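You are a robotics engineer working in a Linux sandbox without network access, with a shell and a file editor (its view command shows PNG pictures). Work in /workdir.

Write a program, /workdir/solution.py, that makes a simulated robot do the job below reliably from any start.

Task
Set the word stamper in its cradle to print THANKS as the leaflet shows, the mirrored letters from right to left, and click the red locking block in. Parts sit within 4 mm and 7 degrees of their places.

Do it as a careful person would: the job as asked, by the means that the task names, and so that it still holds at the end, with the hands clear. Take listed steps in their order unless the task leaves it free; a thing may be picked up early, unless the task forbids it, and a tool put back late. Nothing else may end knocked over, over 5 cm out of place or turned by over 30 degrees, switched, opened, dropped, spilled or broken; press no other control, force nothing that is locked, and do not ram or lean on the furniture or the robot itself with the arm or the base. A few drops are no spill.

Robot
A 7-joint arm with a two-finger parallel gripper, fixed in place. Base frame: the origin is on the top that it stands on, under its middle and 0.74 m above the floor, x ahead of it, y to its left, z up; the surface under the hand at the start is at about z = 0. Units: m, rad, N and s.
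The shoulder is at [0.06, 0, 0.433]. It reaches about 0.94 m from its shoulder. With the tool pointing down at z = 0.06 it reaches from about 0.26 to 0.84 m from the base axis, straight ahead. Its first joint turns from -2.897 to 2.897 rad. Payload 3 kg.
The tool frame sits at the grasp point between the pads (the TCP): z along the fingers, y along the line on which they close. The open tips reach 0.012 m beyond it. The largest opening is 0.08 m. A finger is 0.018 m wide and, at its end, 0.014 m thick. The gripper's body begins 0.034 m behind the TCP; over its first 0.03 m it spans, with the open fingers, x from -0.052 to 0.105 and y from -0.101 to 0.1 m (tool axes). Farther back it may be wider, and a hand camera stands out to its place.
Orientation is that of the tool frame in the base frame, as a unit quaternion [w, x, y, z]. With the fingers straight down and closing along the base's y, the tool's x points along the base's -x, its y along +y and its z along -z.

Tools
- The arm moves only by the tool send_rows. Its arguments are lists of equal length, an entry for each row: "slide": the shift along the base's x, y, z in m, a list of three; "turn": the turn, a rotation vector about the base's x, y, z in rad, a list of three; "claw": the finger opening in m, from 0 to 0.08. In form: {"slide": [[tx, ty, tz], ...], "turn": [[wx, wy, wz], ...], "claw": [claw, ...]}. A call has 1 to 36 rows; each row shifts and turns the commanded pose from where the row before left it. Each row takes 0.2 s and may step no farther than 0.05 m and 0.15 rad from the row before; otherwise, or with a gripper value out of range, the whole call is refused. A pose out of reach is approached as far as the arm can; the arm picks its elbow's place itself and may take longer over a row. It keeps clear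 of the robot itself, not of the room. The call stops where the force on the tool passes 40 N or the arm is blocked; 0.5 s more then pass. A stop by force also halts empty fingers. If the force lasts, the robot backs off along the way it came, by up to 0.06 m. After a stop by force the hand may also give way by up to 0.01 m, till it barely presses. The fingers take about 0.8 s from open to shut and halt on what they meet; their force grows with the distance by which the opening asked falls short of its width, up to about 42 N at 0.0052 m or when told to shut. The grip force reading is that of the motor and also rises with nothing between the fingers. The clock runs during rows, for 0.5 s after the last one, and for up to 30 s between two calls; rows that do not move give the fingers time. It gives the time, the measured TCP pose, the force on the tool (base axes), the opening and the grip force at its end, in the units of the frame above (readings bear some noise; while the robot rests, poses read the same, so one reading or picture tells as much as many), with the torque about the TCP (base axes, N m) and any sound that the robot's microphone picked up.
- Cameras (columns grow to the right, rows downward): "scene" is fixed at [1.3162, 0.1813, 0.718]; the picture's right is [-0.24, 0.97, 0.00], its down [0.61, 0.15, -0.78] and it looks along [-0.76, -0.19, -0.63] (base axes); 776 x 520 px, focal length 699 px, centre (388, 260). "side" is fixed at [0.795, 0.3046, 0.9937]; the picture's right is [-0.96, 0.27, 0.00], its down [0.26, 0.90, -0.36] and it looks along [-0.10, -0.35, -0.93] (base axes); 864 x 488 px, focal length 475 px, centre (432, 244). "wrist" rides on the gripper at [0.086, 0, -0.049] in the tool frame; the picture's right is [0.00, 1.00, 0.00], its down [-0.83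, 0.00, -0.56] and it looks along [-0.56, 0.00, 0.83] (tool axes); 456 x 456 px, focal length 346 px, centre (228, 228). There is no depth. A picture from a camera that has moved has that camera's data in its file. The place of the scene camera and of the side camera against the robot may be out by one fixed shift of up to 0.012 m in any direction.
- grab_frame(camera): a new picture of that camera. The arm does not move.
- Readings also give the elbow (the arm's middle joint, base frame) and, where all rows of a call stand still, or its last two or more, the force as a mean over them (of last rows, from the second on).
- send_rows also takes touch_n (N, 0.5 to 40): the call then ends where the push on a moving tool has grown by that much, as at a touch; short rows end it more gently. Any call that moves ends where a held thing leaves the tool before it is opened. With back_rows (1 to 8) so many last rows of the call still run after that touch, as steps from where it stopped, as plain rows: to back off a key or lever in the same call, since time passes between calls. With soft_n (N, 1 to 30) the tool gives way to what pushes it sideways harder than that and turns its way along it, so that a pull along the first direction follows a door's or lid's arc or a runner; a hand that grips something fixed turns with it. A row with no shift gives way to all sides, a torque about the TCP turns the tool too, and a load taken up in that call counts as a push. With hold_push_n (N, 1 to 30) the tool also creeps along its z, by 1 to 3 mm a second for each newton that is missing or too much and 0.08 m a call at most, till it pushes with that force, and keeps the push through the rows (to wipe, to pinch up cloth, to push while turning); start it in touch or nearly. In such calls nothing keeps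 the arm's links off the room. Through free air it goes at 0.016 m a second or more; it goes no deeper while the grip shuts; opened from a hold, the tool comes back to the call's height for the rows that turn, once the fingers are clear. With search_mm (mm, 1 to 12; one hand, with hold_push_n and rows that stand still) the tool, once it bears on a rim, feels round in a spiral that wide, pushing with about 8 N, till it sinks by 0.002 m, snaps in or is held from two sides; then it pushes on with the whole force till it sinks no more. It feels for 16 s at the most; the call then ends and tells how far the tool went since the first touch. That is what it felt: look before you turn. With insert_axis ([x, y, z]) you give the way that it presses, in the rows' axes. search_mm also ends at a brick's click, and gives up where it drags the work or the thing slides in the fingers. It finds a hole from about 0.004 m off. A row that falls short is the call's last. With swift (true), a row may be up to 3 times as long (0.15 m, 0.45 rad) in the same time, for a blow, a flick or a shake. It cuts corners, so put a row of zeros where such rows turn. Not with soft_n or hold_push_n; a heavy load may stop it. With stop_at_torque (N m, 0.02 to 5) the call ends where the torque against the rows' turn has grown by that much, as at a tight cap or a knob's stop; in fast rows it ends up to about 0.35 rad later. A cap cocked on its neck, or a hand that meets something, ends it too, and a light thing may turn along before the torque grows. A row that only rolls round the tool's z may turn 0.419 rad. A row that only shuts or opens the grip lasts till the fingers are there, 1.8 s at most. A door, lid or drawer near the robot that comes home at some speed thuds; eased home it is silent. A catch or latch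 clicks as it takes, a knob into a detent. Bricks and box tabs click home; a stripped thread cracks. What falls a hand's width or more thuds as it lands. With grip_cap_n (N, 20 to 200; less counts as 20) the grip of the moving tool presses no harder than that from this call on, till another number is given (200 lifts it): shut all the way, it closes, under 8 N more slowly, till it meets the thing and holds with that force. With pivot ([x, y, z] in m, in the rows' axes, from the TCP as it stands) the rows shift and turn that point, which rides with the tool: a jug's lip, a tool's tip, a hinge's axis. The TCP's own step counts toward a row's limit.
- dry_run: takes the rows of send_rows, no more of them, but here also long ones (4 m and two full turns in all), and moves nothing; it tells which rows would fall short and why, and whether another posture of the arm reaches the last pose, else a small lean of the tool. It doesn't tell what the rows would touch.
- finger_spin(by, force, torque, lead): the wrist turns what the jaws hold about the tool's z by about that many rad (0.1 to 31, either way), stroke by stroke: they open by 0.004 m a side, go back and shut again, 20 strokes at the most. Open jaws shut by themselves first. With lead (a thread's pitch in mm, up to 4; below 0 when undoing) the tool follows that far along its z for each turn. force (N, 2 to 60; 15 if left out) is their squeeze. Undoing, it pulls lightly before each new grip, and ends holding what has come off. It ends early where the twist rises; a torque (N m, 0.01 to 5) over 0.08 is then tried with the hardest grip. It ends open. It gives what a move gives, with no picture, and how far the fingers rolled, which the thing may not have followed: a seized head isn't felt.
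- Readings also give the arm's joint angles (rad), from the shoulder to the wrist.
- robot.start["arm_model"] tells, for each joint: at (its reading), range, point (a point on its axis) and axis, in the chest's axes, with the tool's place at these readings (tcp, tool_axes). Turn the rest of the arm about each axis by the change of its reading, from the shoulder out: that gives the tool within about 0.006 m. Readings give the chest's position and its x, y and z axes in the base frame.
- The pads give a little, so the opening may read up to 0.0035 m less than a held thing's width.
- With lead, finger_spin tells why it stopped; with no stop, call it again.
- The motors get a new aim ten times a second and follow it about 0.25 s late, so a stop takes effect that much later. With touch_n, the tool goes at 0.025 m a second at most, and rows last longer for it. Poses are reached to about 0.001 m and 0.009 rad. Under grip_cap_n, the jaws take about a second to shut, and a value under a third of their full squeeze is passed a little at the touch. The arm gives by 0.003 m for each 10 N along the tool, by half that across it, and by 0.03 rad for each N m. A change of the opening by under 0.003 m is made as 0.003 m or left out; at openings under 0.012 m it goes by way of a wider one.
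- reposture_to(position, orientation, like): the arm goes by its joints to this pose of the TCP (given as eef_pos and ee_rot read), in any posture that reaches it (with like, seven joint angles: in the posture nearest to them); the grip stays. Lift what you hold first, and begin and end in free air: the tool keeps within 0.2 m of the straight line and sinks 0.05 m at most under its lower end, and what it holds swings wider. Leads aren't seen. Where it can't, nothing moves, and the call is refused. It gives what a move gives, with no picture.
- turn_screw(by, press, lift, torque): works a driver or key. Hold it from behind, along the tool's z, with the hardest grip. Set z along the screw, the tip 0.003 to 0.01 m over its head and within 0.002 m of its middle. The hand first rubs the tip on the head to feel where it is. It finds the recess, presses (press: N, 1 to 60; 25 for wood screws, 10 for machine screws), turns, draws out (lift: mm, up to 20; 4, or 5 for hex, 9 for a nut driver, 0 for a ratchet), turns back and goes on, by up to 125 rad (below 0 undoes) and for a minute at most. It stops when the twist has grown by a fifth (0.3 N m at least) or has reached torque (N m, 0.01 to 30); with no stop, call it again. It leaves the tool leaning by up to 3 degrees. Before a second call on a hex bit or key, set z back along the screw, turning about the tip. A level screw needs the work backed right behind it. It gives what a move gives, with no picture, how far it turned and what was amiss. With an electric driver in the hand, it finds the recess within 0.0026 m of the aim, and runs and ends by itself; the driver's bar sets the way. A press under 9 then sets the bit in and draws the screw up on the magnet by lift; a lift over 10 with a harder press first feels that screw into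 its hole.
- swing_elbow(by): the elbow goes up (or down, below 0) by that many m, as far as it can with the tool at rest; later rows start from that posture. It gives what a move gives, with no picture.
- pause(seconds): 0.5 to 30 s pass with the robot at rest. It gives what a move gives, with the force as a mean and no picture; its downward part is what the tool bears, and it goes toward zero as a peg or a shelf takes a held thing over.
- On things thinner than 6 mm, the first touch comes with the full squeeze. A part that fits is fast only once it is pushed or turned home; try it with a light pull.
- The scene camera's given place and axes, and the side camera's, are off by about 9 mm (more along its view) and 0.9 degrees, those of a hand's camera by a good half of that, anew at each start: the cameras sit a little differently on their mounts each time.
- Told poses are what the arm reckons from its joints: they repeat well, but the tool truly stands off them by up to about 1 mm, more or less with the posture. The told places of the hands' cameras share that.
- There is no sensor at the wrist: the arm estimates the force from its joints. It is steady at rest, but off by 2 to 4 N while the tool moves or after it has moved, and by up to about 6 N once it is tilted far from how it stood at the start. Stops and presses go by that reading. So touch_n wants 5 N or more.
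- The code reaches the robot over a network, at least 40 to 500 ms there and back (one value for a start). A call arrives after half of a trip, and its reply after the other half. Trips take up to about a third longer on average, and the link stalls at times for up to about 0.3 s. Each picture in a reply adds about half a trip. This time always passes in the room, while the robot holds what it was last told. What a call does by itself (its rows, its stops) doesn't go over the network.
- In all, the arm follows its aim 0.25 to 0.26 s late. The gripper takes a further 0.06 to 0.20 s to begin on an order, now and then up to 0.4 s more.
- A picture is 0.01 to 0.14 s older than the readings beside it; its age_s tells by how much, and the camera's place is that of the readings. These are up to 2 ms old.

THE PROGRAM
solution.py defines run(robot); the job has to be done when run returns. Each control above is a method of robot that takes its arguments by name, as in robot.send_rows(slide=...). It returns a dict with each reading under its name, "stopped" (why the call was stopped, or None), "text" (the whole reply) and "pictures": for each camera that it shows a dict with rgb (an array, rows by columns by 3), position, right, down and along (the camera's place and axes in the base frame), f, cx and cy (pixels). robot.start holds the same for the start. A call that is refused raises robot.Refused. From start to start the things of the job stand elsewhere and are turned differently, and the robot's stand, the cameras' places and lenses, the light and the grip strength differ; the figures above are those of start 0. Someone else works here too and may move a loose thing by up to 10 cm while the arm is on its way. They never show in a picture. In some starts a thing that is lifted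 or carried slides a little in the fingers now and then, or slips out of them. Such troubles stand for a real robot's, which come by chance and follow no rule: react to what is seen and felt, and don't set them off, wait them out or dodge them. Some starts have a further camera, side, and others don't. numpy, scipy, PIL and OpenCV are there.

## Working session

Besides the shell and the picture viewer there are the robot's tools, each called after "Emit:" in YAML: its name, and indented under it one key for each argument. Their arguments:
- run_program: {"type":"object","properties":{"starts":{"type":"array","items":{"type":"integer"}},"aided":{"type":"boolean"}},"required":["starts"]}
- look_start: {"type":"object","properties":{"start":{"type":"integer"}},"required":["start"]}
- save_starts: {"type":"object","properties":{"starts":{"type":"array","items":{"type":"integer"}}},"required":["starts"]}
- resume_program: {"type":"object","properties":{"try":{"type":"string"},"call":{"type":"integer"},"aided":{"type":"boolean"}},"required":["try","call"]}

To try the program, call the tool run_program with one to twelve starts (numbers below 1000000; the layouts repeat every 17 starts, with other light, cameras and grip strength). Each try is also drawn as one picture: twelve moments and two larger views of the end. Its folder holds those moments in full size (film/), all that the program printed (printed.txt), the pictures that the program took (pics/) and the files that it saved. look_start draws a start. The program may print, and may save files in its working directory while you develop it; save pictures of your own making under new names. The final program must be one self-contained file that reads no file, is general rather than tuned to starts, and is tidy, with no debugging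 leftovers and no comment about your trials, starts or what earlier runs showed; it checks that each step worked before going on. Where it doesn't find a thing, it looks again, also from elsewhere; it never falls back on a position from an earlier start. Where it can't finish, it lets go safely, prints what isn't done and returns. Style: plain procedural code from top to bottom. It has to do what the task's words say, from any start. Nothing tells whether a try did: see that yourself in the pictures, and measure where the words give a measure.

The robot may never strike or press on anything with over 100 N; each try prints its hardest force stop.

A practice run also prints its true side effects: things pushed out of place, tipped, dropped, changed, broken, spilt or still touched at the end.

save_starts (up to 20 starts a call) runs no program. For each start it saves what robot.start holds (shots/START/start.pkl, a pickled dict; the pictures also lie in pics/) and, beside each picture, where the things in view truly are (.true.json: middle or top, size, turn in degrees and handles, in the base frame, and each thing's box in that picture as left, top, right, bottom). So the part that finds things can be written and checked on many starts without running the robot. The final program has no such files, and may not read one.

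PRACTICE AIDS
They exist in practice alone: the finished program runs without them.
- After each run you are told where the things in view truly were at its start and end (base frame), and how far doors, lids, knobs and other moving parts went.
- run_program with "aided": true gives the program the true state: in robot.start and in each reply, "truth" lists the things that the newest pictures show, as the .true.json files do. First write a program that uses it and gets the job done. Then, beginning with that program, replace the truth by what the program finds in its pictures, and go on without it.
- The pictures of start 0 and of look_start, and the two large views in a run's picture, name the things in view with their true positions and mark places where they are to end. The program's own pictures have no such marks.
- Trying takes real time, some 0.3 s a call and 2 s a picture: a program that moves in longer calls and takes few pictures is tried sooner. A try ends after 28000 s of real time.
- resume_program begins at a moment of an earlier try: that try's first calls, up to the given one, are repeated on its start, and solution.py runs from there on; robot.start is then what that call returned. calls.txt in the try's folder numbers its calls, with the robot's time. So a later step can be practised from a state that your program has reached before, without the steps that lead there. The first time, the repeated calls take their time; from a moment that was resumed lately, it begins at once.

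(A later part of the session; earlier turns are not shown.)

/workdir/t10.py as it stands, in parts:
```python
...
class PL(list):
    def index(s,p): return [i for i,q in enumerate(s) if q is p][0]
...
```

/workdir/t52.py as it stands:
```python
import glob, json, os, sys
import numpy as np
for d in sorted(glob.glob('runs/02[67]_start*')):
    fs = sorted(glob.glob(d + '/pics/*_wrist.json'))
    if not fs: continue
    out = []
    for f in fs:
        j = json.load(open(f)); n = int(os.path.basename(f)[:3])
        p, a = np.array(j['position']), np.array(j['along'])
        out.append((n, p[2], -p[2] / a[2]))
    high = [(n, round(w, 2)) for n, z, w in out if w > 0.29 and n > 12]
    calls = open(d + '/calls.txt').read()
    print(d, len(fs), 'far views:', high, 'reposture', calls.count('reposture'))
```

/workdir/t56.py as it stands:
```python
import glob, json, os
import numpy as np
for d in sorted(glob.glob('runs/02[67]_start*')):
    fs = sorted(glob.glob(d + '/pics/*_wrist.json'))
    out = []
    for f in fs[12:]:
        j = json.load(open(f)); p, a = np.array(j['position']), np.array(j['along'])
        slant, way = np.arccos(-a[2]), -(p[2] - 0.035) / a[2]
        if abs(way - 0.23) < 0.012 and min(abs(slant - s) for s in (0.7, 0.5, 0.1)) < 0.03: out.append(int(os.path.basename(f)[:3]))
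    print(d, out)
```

Emit:
run_program:
  starts: [62,63,64,65,66,67,168,269,370,471,572,673]
  aided: false

```text
start 62: the program ran to its end; ended at 546 s after 364 calls; force stops 0; side effects: none; picture: runs/028_start62/film.png
truly, at the start (base frame, m): stamper channel middle [0.685, 0.058, 0.022], turned -147.0 degrees; letter t block middle [0.382, -0.228, 0.014], turned 18.0 degrees; letter h block middle [0.405, -0.077, 0.014], turned 27.0 degrees; letter a block middle [0.664, -0.118, 0.014], turned 159.0 degrees; letter n block middle [0.293, -0.131, 0.014], turned 43.0 degrees; letter k block middle [0.409, -0.012, 0.014], turned 101.0 degrees; letter s block middle [0.485, -0.212, 0.014], turned -141.0 degrees; locking block middle [0.545, -0.185, 0.008], turned -26.0 degrees; stamper cradle middle [0.55, -0.095, 0.015], turned 180.0 degrees; letter y block middle [0.3, -0.08, 0.014], turned 5.0 degrees
truly, at the end (base frame, m): stamper channel middle [0.553, -0.095, 0.034], turned -180.0 degrees; letter t block middle [0.49, -0.096, 0.06], turned -180.0 degrees; letter h block middle [0.51, -0.096, 0.06], turned -180.0 degrees; letter a block middle [0.53, -0.095, 0.06], turned -180.0 degrees; letter n block middle [0.55, -0.095, 0.06], turned -180.0 degrees; letter k block middle [0.57, -0.095, 0.06], turned -180.0 degrees; letter s block middle [0.59, -0.095, 0.06], turned 0.0 degrees; locking block middle [0.61, -0.095, 0.058], turned 0.0 degrees; stamper cradle middle [0.55, -0.095, 0.015], turned -180.0 degrees; letter y block middle [0.3, -0.08, 0.014], turned 5.0 degrees; stamper leaflet middle [0.61, -0.383, 0.133], turned 174.0 degrees; letter e block middle [0.79, -0.155, 0.014], turned 180.0 degrees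; letter r block middle [0.24, -0.145, 0.014], turned -175.0 degrees
Done: the stamper is set to print THANKS and the locking block has clicked in.

start 63: the program ran to its end; ended at 551 s after 342 calls; force stops 0; side effects: none; picture: runs/028_start63/film.png
truly, at the start (base frame, m): stamper channel middle [0.822, 0.08, 0.022], turned -164.0 degrees; letter t block middle [0.539, -0.14, 0.014], turned -27.0 degrees; letter h block middle [0.519, -0.035, 0.014], turned 148.0 degrees; letter a block middle [0.832, -0.114, 0.014], turned -73.0 degrees; letter n block middle [0.417, -0.12, 0.014], turned -71.0 degrees; letter k block middle [0.522, 0.059, 0.014], turned -136.0 degrees; letter s block middle [0.603, -0.158, 0.014], turned 29.0 degrees; locking block middle [0.707, -0.126, 0.008], turned 129.0 degrees; letter y block middle [0.4, -0.03, 0.014], turned 5.0 degrees; letter r block middle [0.34, -0.095, 0.014], turned -175.0 degrees; stamper cradle middle [0.65, -0.045, 0.015], turned 180.0 degrees
truly, at the end (base frame, m): stamper channel middle [0.653, -0.045, 0.034], turned -179.0 degrees; letter t block middle [0.591, -0.046, 0.06], turned -179.0 degrees; letter h block middle [0.611, -0.045, 0.06], turned 1.0 degrees; letter a block middle [0.631, -0.045, 0.06], turned -179.0 degrees; letter n block middle [0.651, -0.045, 0.06], turned 1.0 degrees; letter k block middle [0.671, -0.044, 0.06], turned -179.0 degrees; letter s block middle [0.691, -0.044, 0.06], turned -179.0 degrees; locking block middle [0.71, -0.044, 0.058], turned 1.0 degrees; stamper cradle middle [0.65, -0.045, 0.015], turned -180.0 degrees; letter y block middle [0.4, -0.03, 0.014], turned 5.0 degrees; letter e block middle [0.89, -0.105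, 0.014], turned 180.0 degrees; stamper leaflet middle [0.623, -0.364, 0.133], turned -169.0 degrees; letter r block middle [0.34, -0.095, 0.014], turned -175.0 degrees
Done: the stamper is set to print THANKS and the locking block has clicked in.

start 64: the program ran to its end; ended at 1106 s after 629 calls; force stops 0; side effects: none; picture: runs/028_start64/film.png
truly, at the start (base frame, m): stamper channel middle [0.876, 0.131, 0.022], turned -39.0 degrees; letter t block middle [0.583, -0.187, 0.014], turned -99.0 degrees; letter h block middle [0.692, 0.079, 0.014], turned 106.0 degrees; letter a block middle [0.788, -0.109, 0.014], turned -69.0 degrees; letter n block middle [0.536, -0.209, 0.014], turned -38.0 degrees; letter k block middle [0.443, -0.007, 0.014], turned 107.0 degrees; letter s block middle [0.635, 0.028, 0.014], turned -11.0 degrees; locking block middle [0.666, -0.194, 0.008], turned -50.0 degrees; letter y block middle [0.4, -0.03, 0.014], turned 5.0 degrees; letter r block middle [0.34, -0.095, 0.014], turned -175.0 degrees; stamper cradle middle [0.65, -0.045, 0.015], turned 180.0 degrees
truly, at the end (base frame, m): stamper channel middle [0.654, -0.046, 0.034], turned -180.0 degrees; letter t block middle [0.591, -0.046, 0.06], turned -180.0 degrees; letter h block middle [0.611, -0.046, 0.06], turned -180.0 degrees; letter a block middle [0.631, -0.046, 0.06], turned -180.0 degrees; letter n block middle [0.651, -0.046, 0.06], turned -180.0 degrees; letter k block middle [0.671, -0.046, 0.06], turned -180.0 degrees; letter s block middle [0.691, -0.046, 0.06], turned 0.0 degrees; locking block middle [0.711, -0.046, 0.058], turned 0.0 degrees; stamper cradle middle [0.65, -0.045, 0.015], turned -180.0 degrees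; letter y block middle [0.4, -0.03, 0.014], turned 5.0 degrees; letter e block middle [0.89, -0.105, 0.014], turned 180.0 degrees; letter r block middle [0.34, -0.095, 0.014], turned -175.0 degrees; stamper leaflet middle [0.766, -0.385, 0.133], turned 167.0 degrees
Done: the stamper is set to print THANKS and the locking block has clicked in.

start 65: the program ran to its end; ended at 560 s after 331 calls; force stops 0; side effects: none; picture: runs/028_start65/film.png
truly, at the start (base frame, m): stamper channel middle [0.692, -0.431, 0.022], turned 64.0 degrees; letter t block middle [0.374, -0.436, 0.014], turned -6.0 degrees; letter h block middle [0.614, -0.384, 0.014], turned -137.0 degrees; letter a block middle [0.42, -0.531, 0.014], turned 0.0 degrees; letter n block middle [0.286, -0.373, 0.014], turned -147.0 degrees; letter k block middle [0.499, -0.29, 0.014], turned -101.0 degrees; letter s block middle [0.378, -0.334, 0.014], turned 8.0 degrees; locking block middle [0.499, -0.566, 0.008], turned -9.0 degrees; stamper leaflet middle [0.231, -0.574, 0.133], turned 145.0 degrees; stamper cradle middle [0.499, -0.421, 0.015], turned 135.0 degrees; letter y block middle [0.332, -0.233, 0.014], turned -40.0 degrees; letter r block middle [0.244, -0.237, 0.014], turned 140.0 degrees; letter e block middle [0.626, -0.633, 0.014], turned 135.0 degrees
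truly, at the end (base frame, m): stamper channel middle [0.501, -0.423, 0.034], turned 136.0 degrees; letter t block middle [0.456, -0.378, 0.06], turned 136.0 degrees; letter h block middle [0.47, -0.393, 0.06], turned -44.0 degrees; letter a block middle [0.485, -0.407, 0.06], turned 136.0 degrees; letter n block middle [0.499, -0.421, 0.06], turned -44.0 degrees; letter k block middle [0.513, -0.435, 0.06], turned 136.0 degrees; letter s block middle [0.528, -0.448, 0.06], turned 136.0 degrees; locking block middle [0.542, -0.462, 0.058], turned 136.0 degrees; stamper cradle middle [0.499, -0.42, 0.015], turned 135.0 degrees; letter y block middle [0.332, -0.233, 0.014], turned -40.0 degrees; stamper leaflet middle [0.231, -0.574, 0.133], turned 145.0 degrees; letter e block middle [0.626, -0.633, 0.014], turned 135.0 degrees; letter r block middle [0.244, -0.237, 0.014], turned 140.0 degrees
Done: the stamper is set to print THANKS and the locking block has clicked in.

start 66: the program ran to its end; ended at 614 s after 429 calls; force stops 0; side effects: none; picture: runs/028_start66/film.png
truly, at the start (base frame, m): stamper channel middle [0.66, 0.077, 0.022], turned 149.0 degrees; letter t block middle [0.426, -0.104, 0.014], turned 163.0 degrees; letter h block middle [0.528, -0.069, 0.014], turned -63.0 degrees; letter a block middle [0.809, -0.161, 0.014], turned 67.0 degrees; letter n block middle [0.372, -0.179, 0.014], turned -54.0 degrees; letter k block middle [0.492, 0.102, 0.014], turned 67.0 degrees; letter s block middle [0.674, -0.173, 0.014], turned -96.0 degrees; locking block middle [0.816, -0.1, 0.008], turned -11.0 degrees; letter y block middle [0.4, -0.03, 0.014], turned 5.0 degrees; stamper cradle middle [0.65, -0.045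, 0.015], turned 180.0 degrees; letter r block middle [0.34, -0.095, 0.014], turned -175.0 degrees; stamper leaflet middle [0.563, -0.342, 0.133], turned 171.0 degrees
truly, at the end (base frame, m): stamper channel middle [0.654, -0.045, 0.034], turned -179.0 degrees; letter t block middle [0.591, -0.046, 0.06], turned -179.0 degrees; letter h block middle [0.611, -0.045, 0.06], turned 1.0 degrees; letter a block middle [0.631, -0.045, 0.06], turned -179.0 degrees; letter n block middle [0.651, -0.045, 0.06], turned -179.0 degrees; letter k block middle [0.671, -0.045, 0.06], turned -179.0 degrees; letter s block middle [0.691, -0.045, 0.06], turned 1.0 degrees; locking block middle [0.71, -0.044, 0.058], turned 1.0 degrees; stamper cradle middle [0.65, -0.045, 0.015], turned -180.0 degrees; stamper leaflet middle [0.563, -0.342, 0.133], turned 171.0 degrees; letter e block middle [0.89, -0.105, 0.014], turned 180.0 degrees; letter r block middle [0.34, -0.095, 0.014], turned -175.0 degrees
Done: the stamper is set to print THANKS and the locking block has clicked in.

start 67: the program ran to its end; ended at 796 s after 471 calls; force stops 0; side effects: none; picture: runs/028_start67/film.png
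truly, at the start (base frame, m): stamper channel middle [0.108, 0.74, 0.022], turned -140.0 degrees; letter t block middle [0.329, 0.388, 0.014], turned 7.0 degrees; letter h block middle [0.159, 0.381, 0.014], turned -175.0 degrees; letter a block middle [0.285, 0.683, 0.014], turned 14.0 degrees; letter n block middle [0.321, 0.263, 0.014], turned 20.0 degrees; letter k block middle [0.057, 0.399, 0.014], turned -65.0 degrees; letter s block middle [0.361, 0.53, 0.014], turned 125.0 degrees; locking block middle [0.305, 0.57, 0.008], turned 85.0 degrees; letter y block middle [0.18, 0.3, 0.014], turned 95.0 degrees; stamper cradle middle [0.195, 0.55, 0.015], turned -90.0 degrees; letter r block middle [0.245, 0.24, 0.014], turned -85.0 degrees
truly, at the end (base frame, m): stamper channel middle [0.195, 0.553, 0.034], turned -90.0 degrees; letter t block middle [0.196, 0.49, 0.06], turned -90.0 degrees; letter h block middle [0.195, 0.51, 0.06], turned -90.0 degrees; letter a block middle [0.196, 0.53, 0.06], turned -90.0 degrees; letter n block middle [0.195, 0.55, 0.06], turned -90.0 degrees; letter k block middle [0.195, 0.57, 0.06], turned -90.0 degrees; letter s block middle [0.195, 0.59, 0.06], turned -90.0 degrees; locking block middle [0.195, 0.61, 0.058], turned -89.0 degrees; stamper cradle middle [0.195, 0.55, 0.015], turned -90.0 degrees; letter y block middle [0.18, 0.3, 0.014], turned 95.0 degrees; letter e block middle [0.255, 0.79, 0.014], turned -90.0 degrees; letter r block middle [0.245, 0.24, 0.014], turned -85.0 degrees; stamper leaflet middle [0.525, 0.47, 0.133], turned -84.0 degrees
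Done: the stamper is set to print THANKS and the locking block has clicked in.

start 168: the program ran to its end; ended at 760 s after 421 calls; force stops 0; side effects: none; picture: runs/028_start168/film.png
truly, at the start (base frame, m): stamper channel middle [0.66, 0.077, 0.022], turned 149.0 degrees; letter t block middle [0.426, -0.104, 0.014], turned 163.0 degrees; letter h block middle [0.528, -0.069, 0.014], turned -63.0 degrees; letter a block middle [0.809, -0.161, 0.014], turned 67.0 degrees; letter n block middle [0.372, -0.179, 0.014], turned -54.0 degrees; letter k block middle [0.492, 0.102, 0.014], turned 67.0 degrees; letter s block middle [0.674, -0.173, 0.014], turned -96.0 degrees; locking block middle [0.816, -0.1, 0.008], turned -11.0 degrees
truly, at the end (base frame, m): stamper channel middle [0.653, -0.045, 0.034], turned -179.0 degrees; letter t block middle [0.59, -0.046, 0.06], turned -179.0 degrees; letter h block middle [0.61, -0.046, 0.06], turned 1.0 degrees; letter a block middle [0.63, -0.045, 0.06], turned -179.0 degrees; letter n block middle [0.65, -0.045, 0.06], turned -179.0 degrees; letter k block middle [0.67, -0.044, 0.06], turned -179.0 degrees; letter s block middle [0.69, -0.044, 0.06], turned 1.0 degrees; locking block middle [0.71, -0.044, 0.058], turned 1.0 degrees; stamper cradle middle [0.65, -0.045, 0.015], turned -180.0 degrees; letter y block middle [0.4, -0.03, 0.014], turned 5.0 degrees; stamper leaflet middle [0.563, -0.342, 0.133], turned 171.0 degrees; letter e block middle [0.89, -0.105, 0.014], turned 180.0 degrees; letter r block middle [0.34, -0.095, 0.014], turned -175.0 degrees
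Done: the stamper is set to print THANKS and the locking block has clicked in.

start 269: the program ran to its end; ended at 570 s after 355 calls; force stops 0; side effects: none; picture: runs/028_start269/film.png
truly, at the start (base frame, m): stamper channel middle [0.692, -0.431, 0.022], turned 64.0 degrees; letter t block middle [0.374, -0.436, 0.014], turned -6.0 degrees; letter h block middle [0.614, -0.384, 0.014], turned -137.0 degrees; letter a block middle [0.42, -0.531, 0.014], turned 0.0 degrees; letter n block middle [0.286, -0.373, 0.014], turned -147.0 degrees; letter k block middle [0.499, -0.29, 0.014], turned -101.0 degrees; letter s block middle [0.378, -0.334, 0.014], turned 8.0 degrees; locking block middle [0.499, -0.566, 0.008], turned -9.0 degrees; stamper leaflet middle [0.231, -0.574, 0.133], turned 145.0 degrees; letter r block middle [0.244, -0.237, 0.014], turned 140.0 degrees; letter y block middle [0.332, -0.233, 0.014], turned -40.0 degrees
truly, at the end (base frame, m): stamper channel middle [0.501, -0.422, 0.034], turned 136.0 degrees; letter t block middle [0.456, -0.378, 0.06], turned 135.0 degrees; letter h block middle [0.47, -0.392, 0.06], turned -45.0 degrees; letter a block middle [0.485, -0.406, 0.06], turned 135.0 degrees; letter n block middle [0.499, -0.42, 0.06], turned -45.0 degrees; letter k block middle [0.513, -0.434, 0.06], turned 135.0 degrees; letter s block middle [0.527, -0.448, 0.06], turned 135.0 degrees; locking block middle [0.542, -0.462, 0.058], turned 135.0 degrees; stamper cradle middle [0.498, -0.42, 0.015], turned 135.0 degrees; letter y block middle [0.332, -0.233, 0.014], turned -40.0 degrees; stamper leaflet middle [0.231, -0.574, 0.133], turned 145.0 degrees; letter e block middle [0.626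, -0.633, 0.014], turned 135.0 degrees; letter r block middle [0.244, -0.237, 0.014], turned 140.0 degrees
Done: the stamper is set to print THANKS and the locking block has clicked in.

start 370: the program ran to its end; ended at 1928 s after 1066 calls; force stops 0; side effects: none; picture: runs/028_start370/film.png
truly, at the start (base frame, m): stamper channel middle [0.876, 0.131, 0.022], turned -39.0 degrees; letter t block middle [0.583, -0.187, 0.014], turned -99.0 degrees; letter h block middle [0.692, 0.079, 0.014], turned 106.0 degrees; letter a block middle [0.788, -0.109, 0.014], turned -69.0 degrees; letter n block middle [0.536, -0.209, 0.014], turned -38.0 degrees; letter k block middle [0.443, -0.007, 0.014], turned 107.0 degrees; letter s block middle [0.635, 0.028, 0.014], turned -11.0 degrees; locking block middle [0.666, -0.194, 0.008], turned -50.0 degrees; stamper cradle middle [0.65, -0.045, 0.015], turned 180.0 degrees; letter y block middle [0.4, -0.03, 0.014], turned 5.0 degrees; letter r block middle [0.34, -0.095, 0.014], turned -175.0 degrees; stamper leaflet middle [0.766, -0.385, 0.133], turned 167.0 degrees; letter e block middle [0.89, -0.105, 0.014], turned 180.0 degrees
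truly, at the end (base frame, m): stamper channel middle [0.654, -0.045, 0.034], turned -180.0 degrees; letter t block middle [0.591, -0.046, 0.06], turned -179.0 degrees; letter h block middle [0.611, -0.046, 0.06], turned -180.0 degrees; letter a block middle [0.631, -0.045, 0.06], turned -180.0 degrees; letter n block middle [0.651, -0.045, 0.06], turned 0.0 degrees; letter k block middle [0.671, -0.045, 0.06], turned -180.0 degrees; letter s block middle [0.691, -0.045, 0.06], turned -179.0 degrees; locking block middle [0.711, -0.045, 0.058], turned 2.0 degrees; stamper cradle middle [0.65, -0.045, 0.015], turned -180.0 degrees; letter y block middle [0.4, -0.03, 0.014], turned 5.0 degrees; letter e block middle [0.89, -0.105, 0.014], turned 180.0 degrees; letter r block middle [0.34, -0.095, 0.014], turned -175.0 degrees; stamper leaflet middle [0.766, -0.385, 0.133], turned 167.0 degrees
Done: the stamper is set to print THANKS and the locking block has clicked in.

start 471: the program ran to its end; ended at 935 s after 580 calls; force stops 0; side effects: none; picture: runs/028_start471/film.png
truly, at the start (base frame, m): stamper channel middle [0.822, 0.08, 0.022], turned -164.0 degrees; letter t block middle [0.539, -0.14, 0.014], turned -27.0 degrees; letter h block middle [0.519, -0.035, 0.014], turned 148.0 degrees; letter a block middle [0.832, -0.114, 0.014], turned -73.0 degrees; letter n block middle [0.417, -0.12, 0.014], turned -71.0 degrees; letter k block middle [0.522, 0.059, 0.014], turned -136.0 degrees; letter s block middle [0.603, -0.158, 0.014], turned 29.0 degrees; locking block middle [0.707, -0.126, 0.008], turned 129.0 degrees; letter y block middle [0.4, -0.03, 0.014], turned 5.0 degrees; stamper cradle middle [0.65, -0.045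, 0.015], turned 180.0 degrees; letter r block middle [0.34, -0.095, 0.014], turned -175.0 degrees
truly, at the end (base frame, m): stamper channel middle [0.653, -0.045, 0.034], turned -179.0 degrees; letter t block middle [0.59, -0.045, 0.06], turned -179.0 degrees; letter h block middle [0.61, -0.045, 0.06], turned 1.0 degrees; letter a block middle [0.63, -0.045, 0.06], turned -179.0 degrees; letter n block middle [0.65, -0.045, 0.06], turned -179.0 degrees; letter k block middle [0.67, -0.044, 0.06], turned -179.0 degrees; letter s block middle [0.69, -0.044, 0.06], turned -179.0 degrees; locking block middle [0.71, -0.044, 0.058], turned -179.0 degrees; stamper cradle middle [0.65, -0.045, 0.015], turned -180.0 degrees; letter y block middle [0.4, -0.03, 0.014], turned 5.0 degrees; letter e block middle [0.89, -0.105, 0.014], turned 180.0 degrees; stamper leaflet middle [0.623, -0.364, 0.133], turned -169.0 degrees; letter r block middle [0.34, -0.095, 0.014], turned -175.0 degrees
Done: the stamper is set to print THANKS and the locking block has clicked in.

start 572: the program ran to its end; ended at 622 s after 394 calls; force stops 0; side effects: none; picture: runs/028_start572/film.png
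truly, at the start (base frame, m): stamper channel middle [0.685, 0.058, 0.022], turned -147.0 degrees; letter t block middle [0.382, -0.228, 0.014], turned 18.0 degrees; letter h block middle [0.405, -0.077, 0.014], turned 27.0 degrees; letter a block middle [0.664, -0.118, 0.014], turned 159.0 degrees; letter n block middle [0.293, -0.131, 0.014], turned 43.0 degrees; letter k block middle [0.409, -0.012, 0.014], turned 101.0 degrees; letter s block middle [0.485, -0.212, 0.014], turned -141.0 degrees; locking block middle [0.545, -0.185, 0.008], turned -26.0 degrees; stamper cradle middle [0.55, -0.095, 0.015], turned 180.0 degrees; letter y block middle [0.3, -0.08, 0.014], turned 5.0 degrees; letter r block middle [0.24, -0.145, 0.014], turned -175.0 degrees; stamper leaflet middle [0.61, -0.383, 0.133], turned 174.0 degrees; letter e block middle [0.79, -0.155, 0.014], turned 180.0 degrees
truly, at the end (base frame, m): stamper channel middle [0.553, -0.095, 0.034], turned -179.0 degrees; letter t block middle [0.49, -0.095, 0.06], turned -179.0 degrees; letter h block middle [0.51, -0.095, 0.06], turned -179.0 degrees; letter a block middle [0.53, -0.095, 0.06], turned -179.0 degrees; letter n block middle [0.55, -0.094, 0.06], turned -179.0 degrees; letter k block middle [0.57, -0.094, 0.06], turned -179.0 degrees; letter s block middle [0.59, -0.094, 0.06], turned 1.0 degrees; locking block middle [0.61, -0.094, 0.058], turned 1.0 degrees; stamper cradle middle [0.55, -0.095, 0.015], turned -180.0 degrees; letter y block middle [0.3, -0.08, 0.014], turned 5.0 degrees; stamper leaflet middle [0.61, -0.383, 0.133], turned 174.0 degrees; letter e block middle [0.79, -0.155, 0.014], turned 180.0 degrees; letter r block middle [0.24, -0.145, 0.014], turned -175.0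 degrees
Done: the stamper is set to print THANKS and the locking block has clicked in.

start 673: the program ran to its end; ended at 955 s after 558 calls; force stops 0; side effects: none; picture: runs/028_start673/film.png
truly, at the start (base frame, m): stamper channel middle [0.658, 0.591, 0.022], turned -32.0 degrees; letter t block middle [0.463, 0.121, 0.014], turned -75.0 degrees; letter h block middle [0.395, 0.207, 0.014], turned -99.0 degrees; letter a block middle [0.687, 0.296, 0.014], turned 54.0 degrees; letter n block middle [0.422, 0.038, 0.014], turned 72.0 degrees; letter k block middle [0.304, 0.373, 0.014], turned 115.0 degrees; letter s block middle [0.583, 0.267, 0.014], turned 76.0 degrees; locking block middle [0.724, 0.325, 0.008], turned 120.0 degrees; letter r block middle [0.343, 0.067, 0.014], turned -130.0 degrees; stamper leaflet middle [0.755, 0.121, 0.133], turned -138.0 degrees; letter y block middle [0.339, 0.156, 0.014], turned 50.0 degrees
truly, at the end (base frame, m): stamper channel middle [0.529, 0.326, 0.034], turned -135.0 degrees; letter t block middle [0.485, 0.281, 0.06], turned -135.0 degrees; letter h block middle [0.499, 0.295, 0.06], turned 45.0 degrees; letter a block middle [0.513, 0.309, 0.06], turned -135.0 degrees; letter n block middle [0.527, 0.323, 0.06], turned -135.0 degrees; letter k block middle [0.541, 0.338, 0.06], turned -134.0 degrees; letter s block middle [0.555, 0.352, 0.06], turned 45.0 degrees; locking block middle [0.569, 0.366, 0.058], turned 45.0 degrees; stamper cradle middle [0.526, 0.322, 0.015], turned -135.0 degrees; letter y block middle [0.339, 0.156, 0.014], turned 50.0 degrees; stamper leaflet middle [0.755, 0.121, 0.133], turned -138.0 degrees; letter e block middle [0.739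, 0.449, 0.014], turned -135.0 degrees; letter r block middle [0.343, 0.067, 0.014], turned -130.0 degrees
Done: the stamper is set to print THANKS and the locking block has clicked in.
```

```bash
cd /workdir && sed -i 's/02\[67\]_start/028_start/' t52.py t56.py && python t52.py | sed 's/np.float64//g' && python t56.py
```

```text
runs/028_start168 88 far views: [] reposture 0
runs/028_start269 78 far views: [] reposture 0
runs/028_start370 217 far views: [(61, (0.3)), (91, (0.42)), (106, (0.3)), (118, (0.41)), (136, (0.31)), (161, (0.42)), (165, (0.42)), (189, (0.31)), (447, (0.31)), (607, (0.31)), (773, (0.3))] reposture 0
runs/028_start471 128 far views: [(354, (0.31)), (377, (0.31)), (589, (0.31))] reposture 0
runs/028_start572 86 far views: [] reposture 0
runs/028_start62 80 far views: [] reposture 0
runs/028_start63 76 far views: [] reposture 0
runs/028_start64 138 far views: [(104, (0.31)), (221, (0.31)), (333, (0.31)), (588, (0.31))] reposture 0
runs/028_start65 72 far views: [] reposture 0
runs/028_start66 90 far views: [] reposture 0
runs/028_start67 96 far views: [(238, (0.32))] reposture 0
runs/028_start673 114 far views: [(155, (0.31)), (182, (0.31)), (490, (0.31))] reposture 0
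runs/028_start168 []
runs/028_start269 []
runs/028_start370 [383, 386, 391, 396, 400, 427, 430, 433, 438, 442, 586, 589, 593, 598, 602]
runs/028_start471 [64, 67, 72, 78, 83, 155, 159, 163, 169, 173, 567, 570, 574, 580, 584]
runs/028_start572 []
runs/028_start62 []
runs/028_start63 []
runs/028_start64 [200, 203, 208, 213, 217, 566, 569, 573, 578, 583]
runs/028_start65 []
runs/028_start66 []
runs/028_start67 []
runs/028_start673 [449, 452, 456, 461, 466]
```

View /workdir/runs/028_start370/film.png

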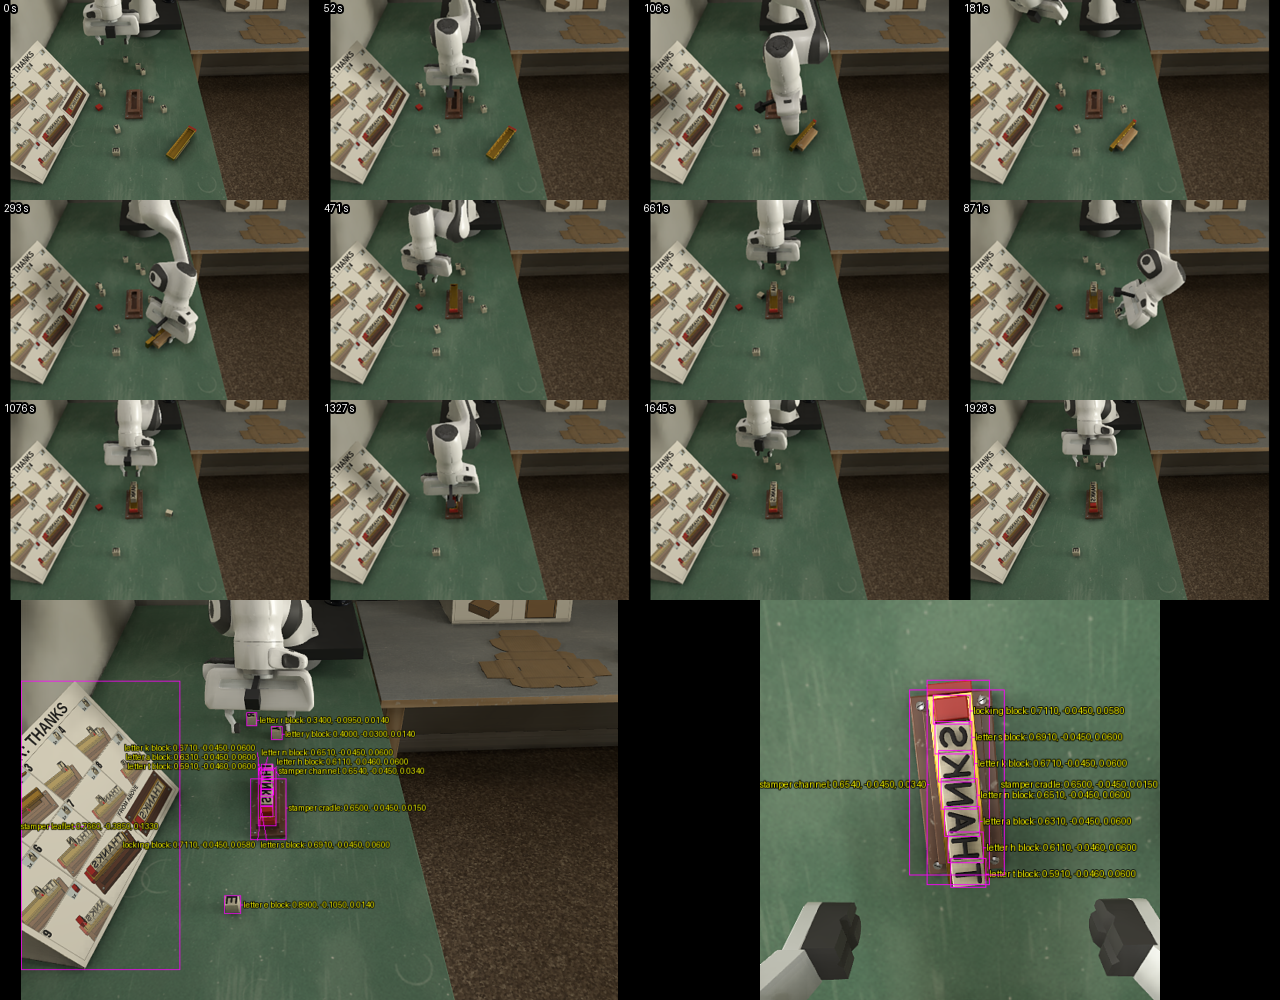

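```bash
cd /workdir && cat > t57.py <<'E'
import glob, os, cv2, numpy as np
ev = [(370,n) for n in (61,383,427,586,773)] + [(471,n) for n in (64,155,354,377,567)] + [(64,n) for n in (104,200,333,566)] + [(67,238)] + [(673,n) for n in (155,182,449)]
cells = []
for s, n in ev:
    fs = sorted(glob.glob(f'runs/028_start{s}/pics/*_wrist.png'))
    k = [int(os.path.basename(f)[:3]) for f in fs].index(n)
    ims = []
    for f in fs[k-1:k+1]:
        im = cv2.resize(cv2.imread(f), (240, 240), interpolation=cv2.INTER_AREA)
        cv2.putText(im, f'{s}:' + os.path.basename(f)[:3], (4, 16), 0, 0.55, (0, 255, 255), 2)
        ims.append(im)
    cells.append(np.pad(np.hstack(ims), ((0, 4), (0, 12), (0, 0))))
cv2.imwrite('v/events.png', np.vstack([np.hstack(cells[k:k+3]) for k in range(0, len(cells), 3)]))
E
python t57.py
```

```text
(no output)
```

View /workdir/v/events.png

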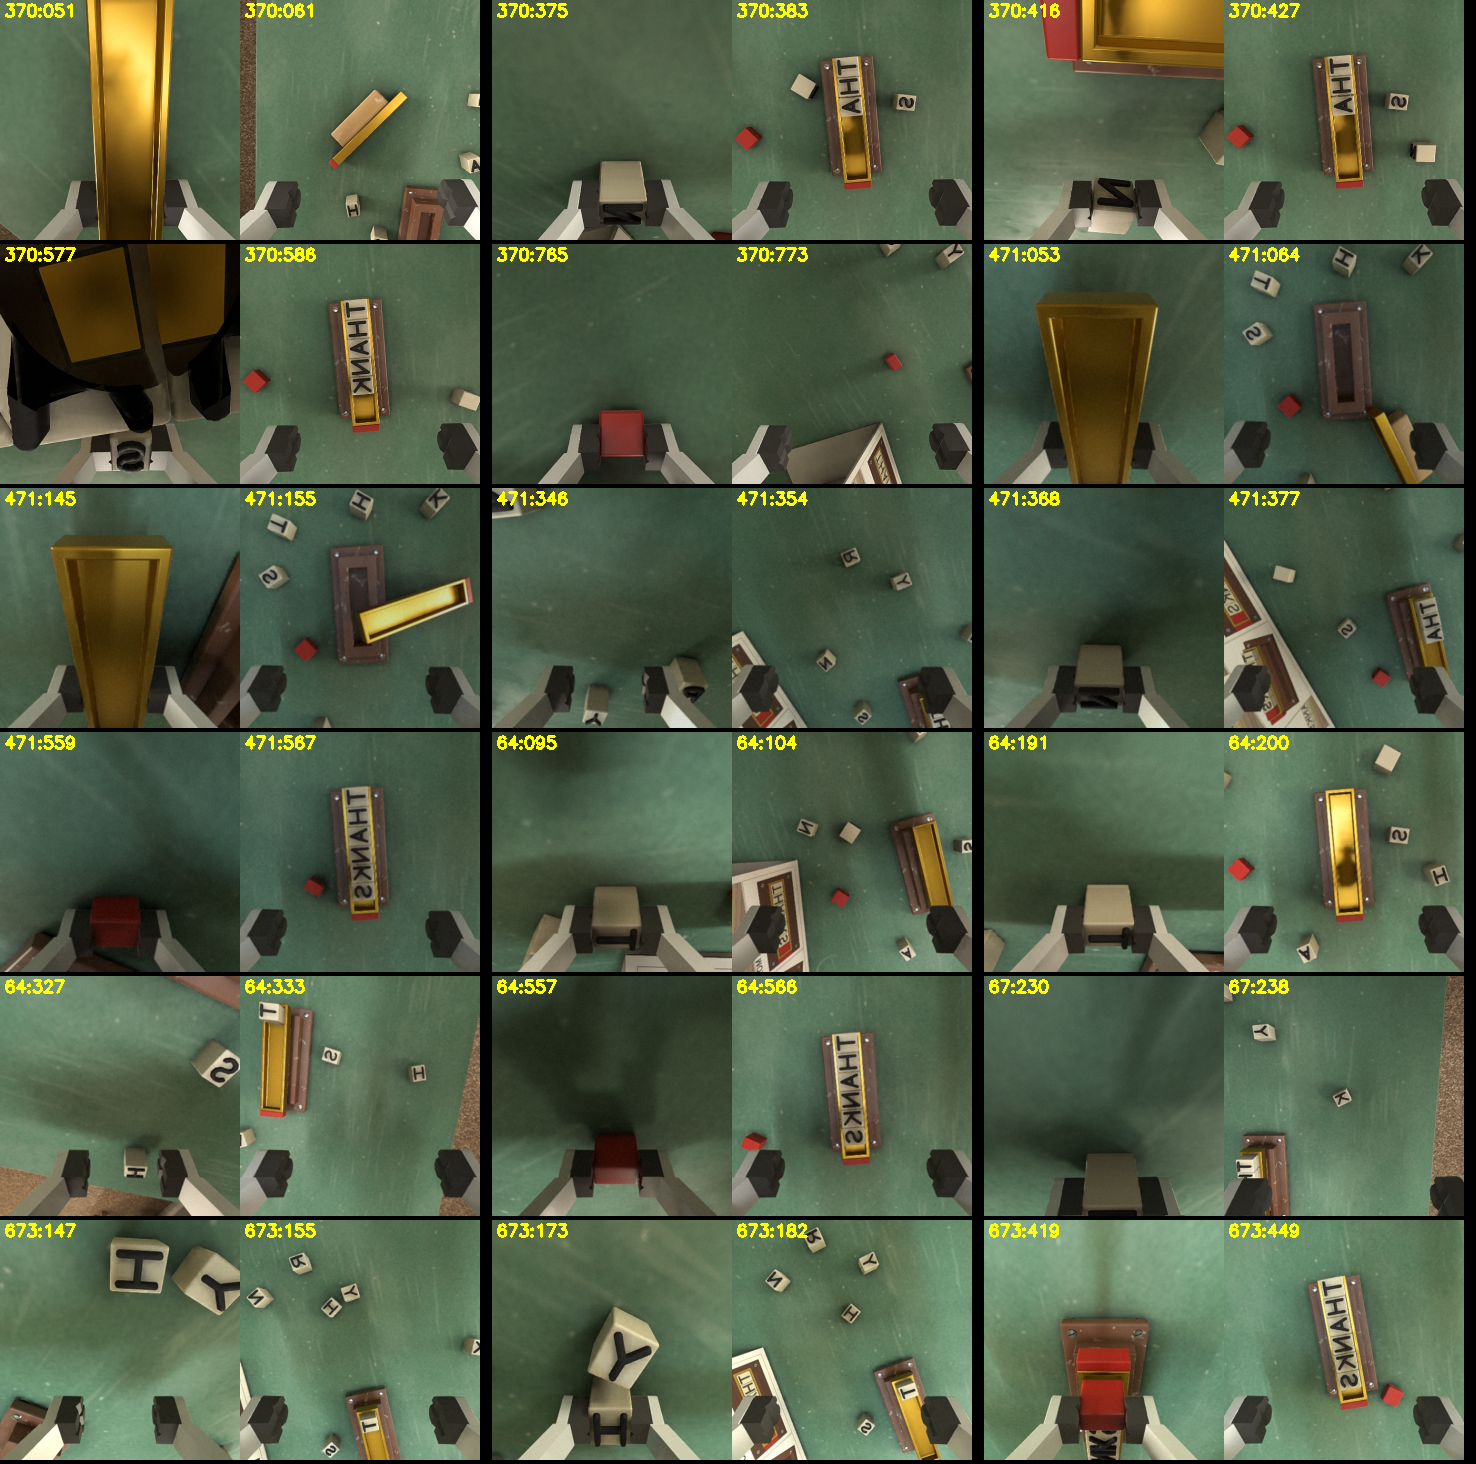

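```bash
cd /workdir && cmp solution.py runs/028_start673/solution.py && echo "solution.py is the version that was tried" && grep -nE "open\(|truth|import dbg|imwrite|pickle" solution.py
```

```text
solution.py is the version that was tried
```

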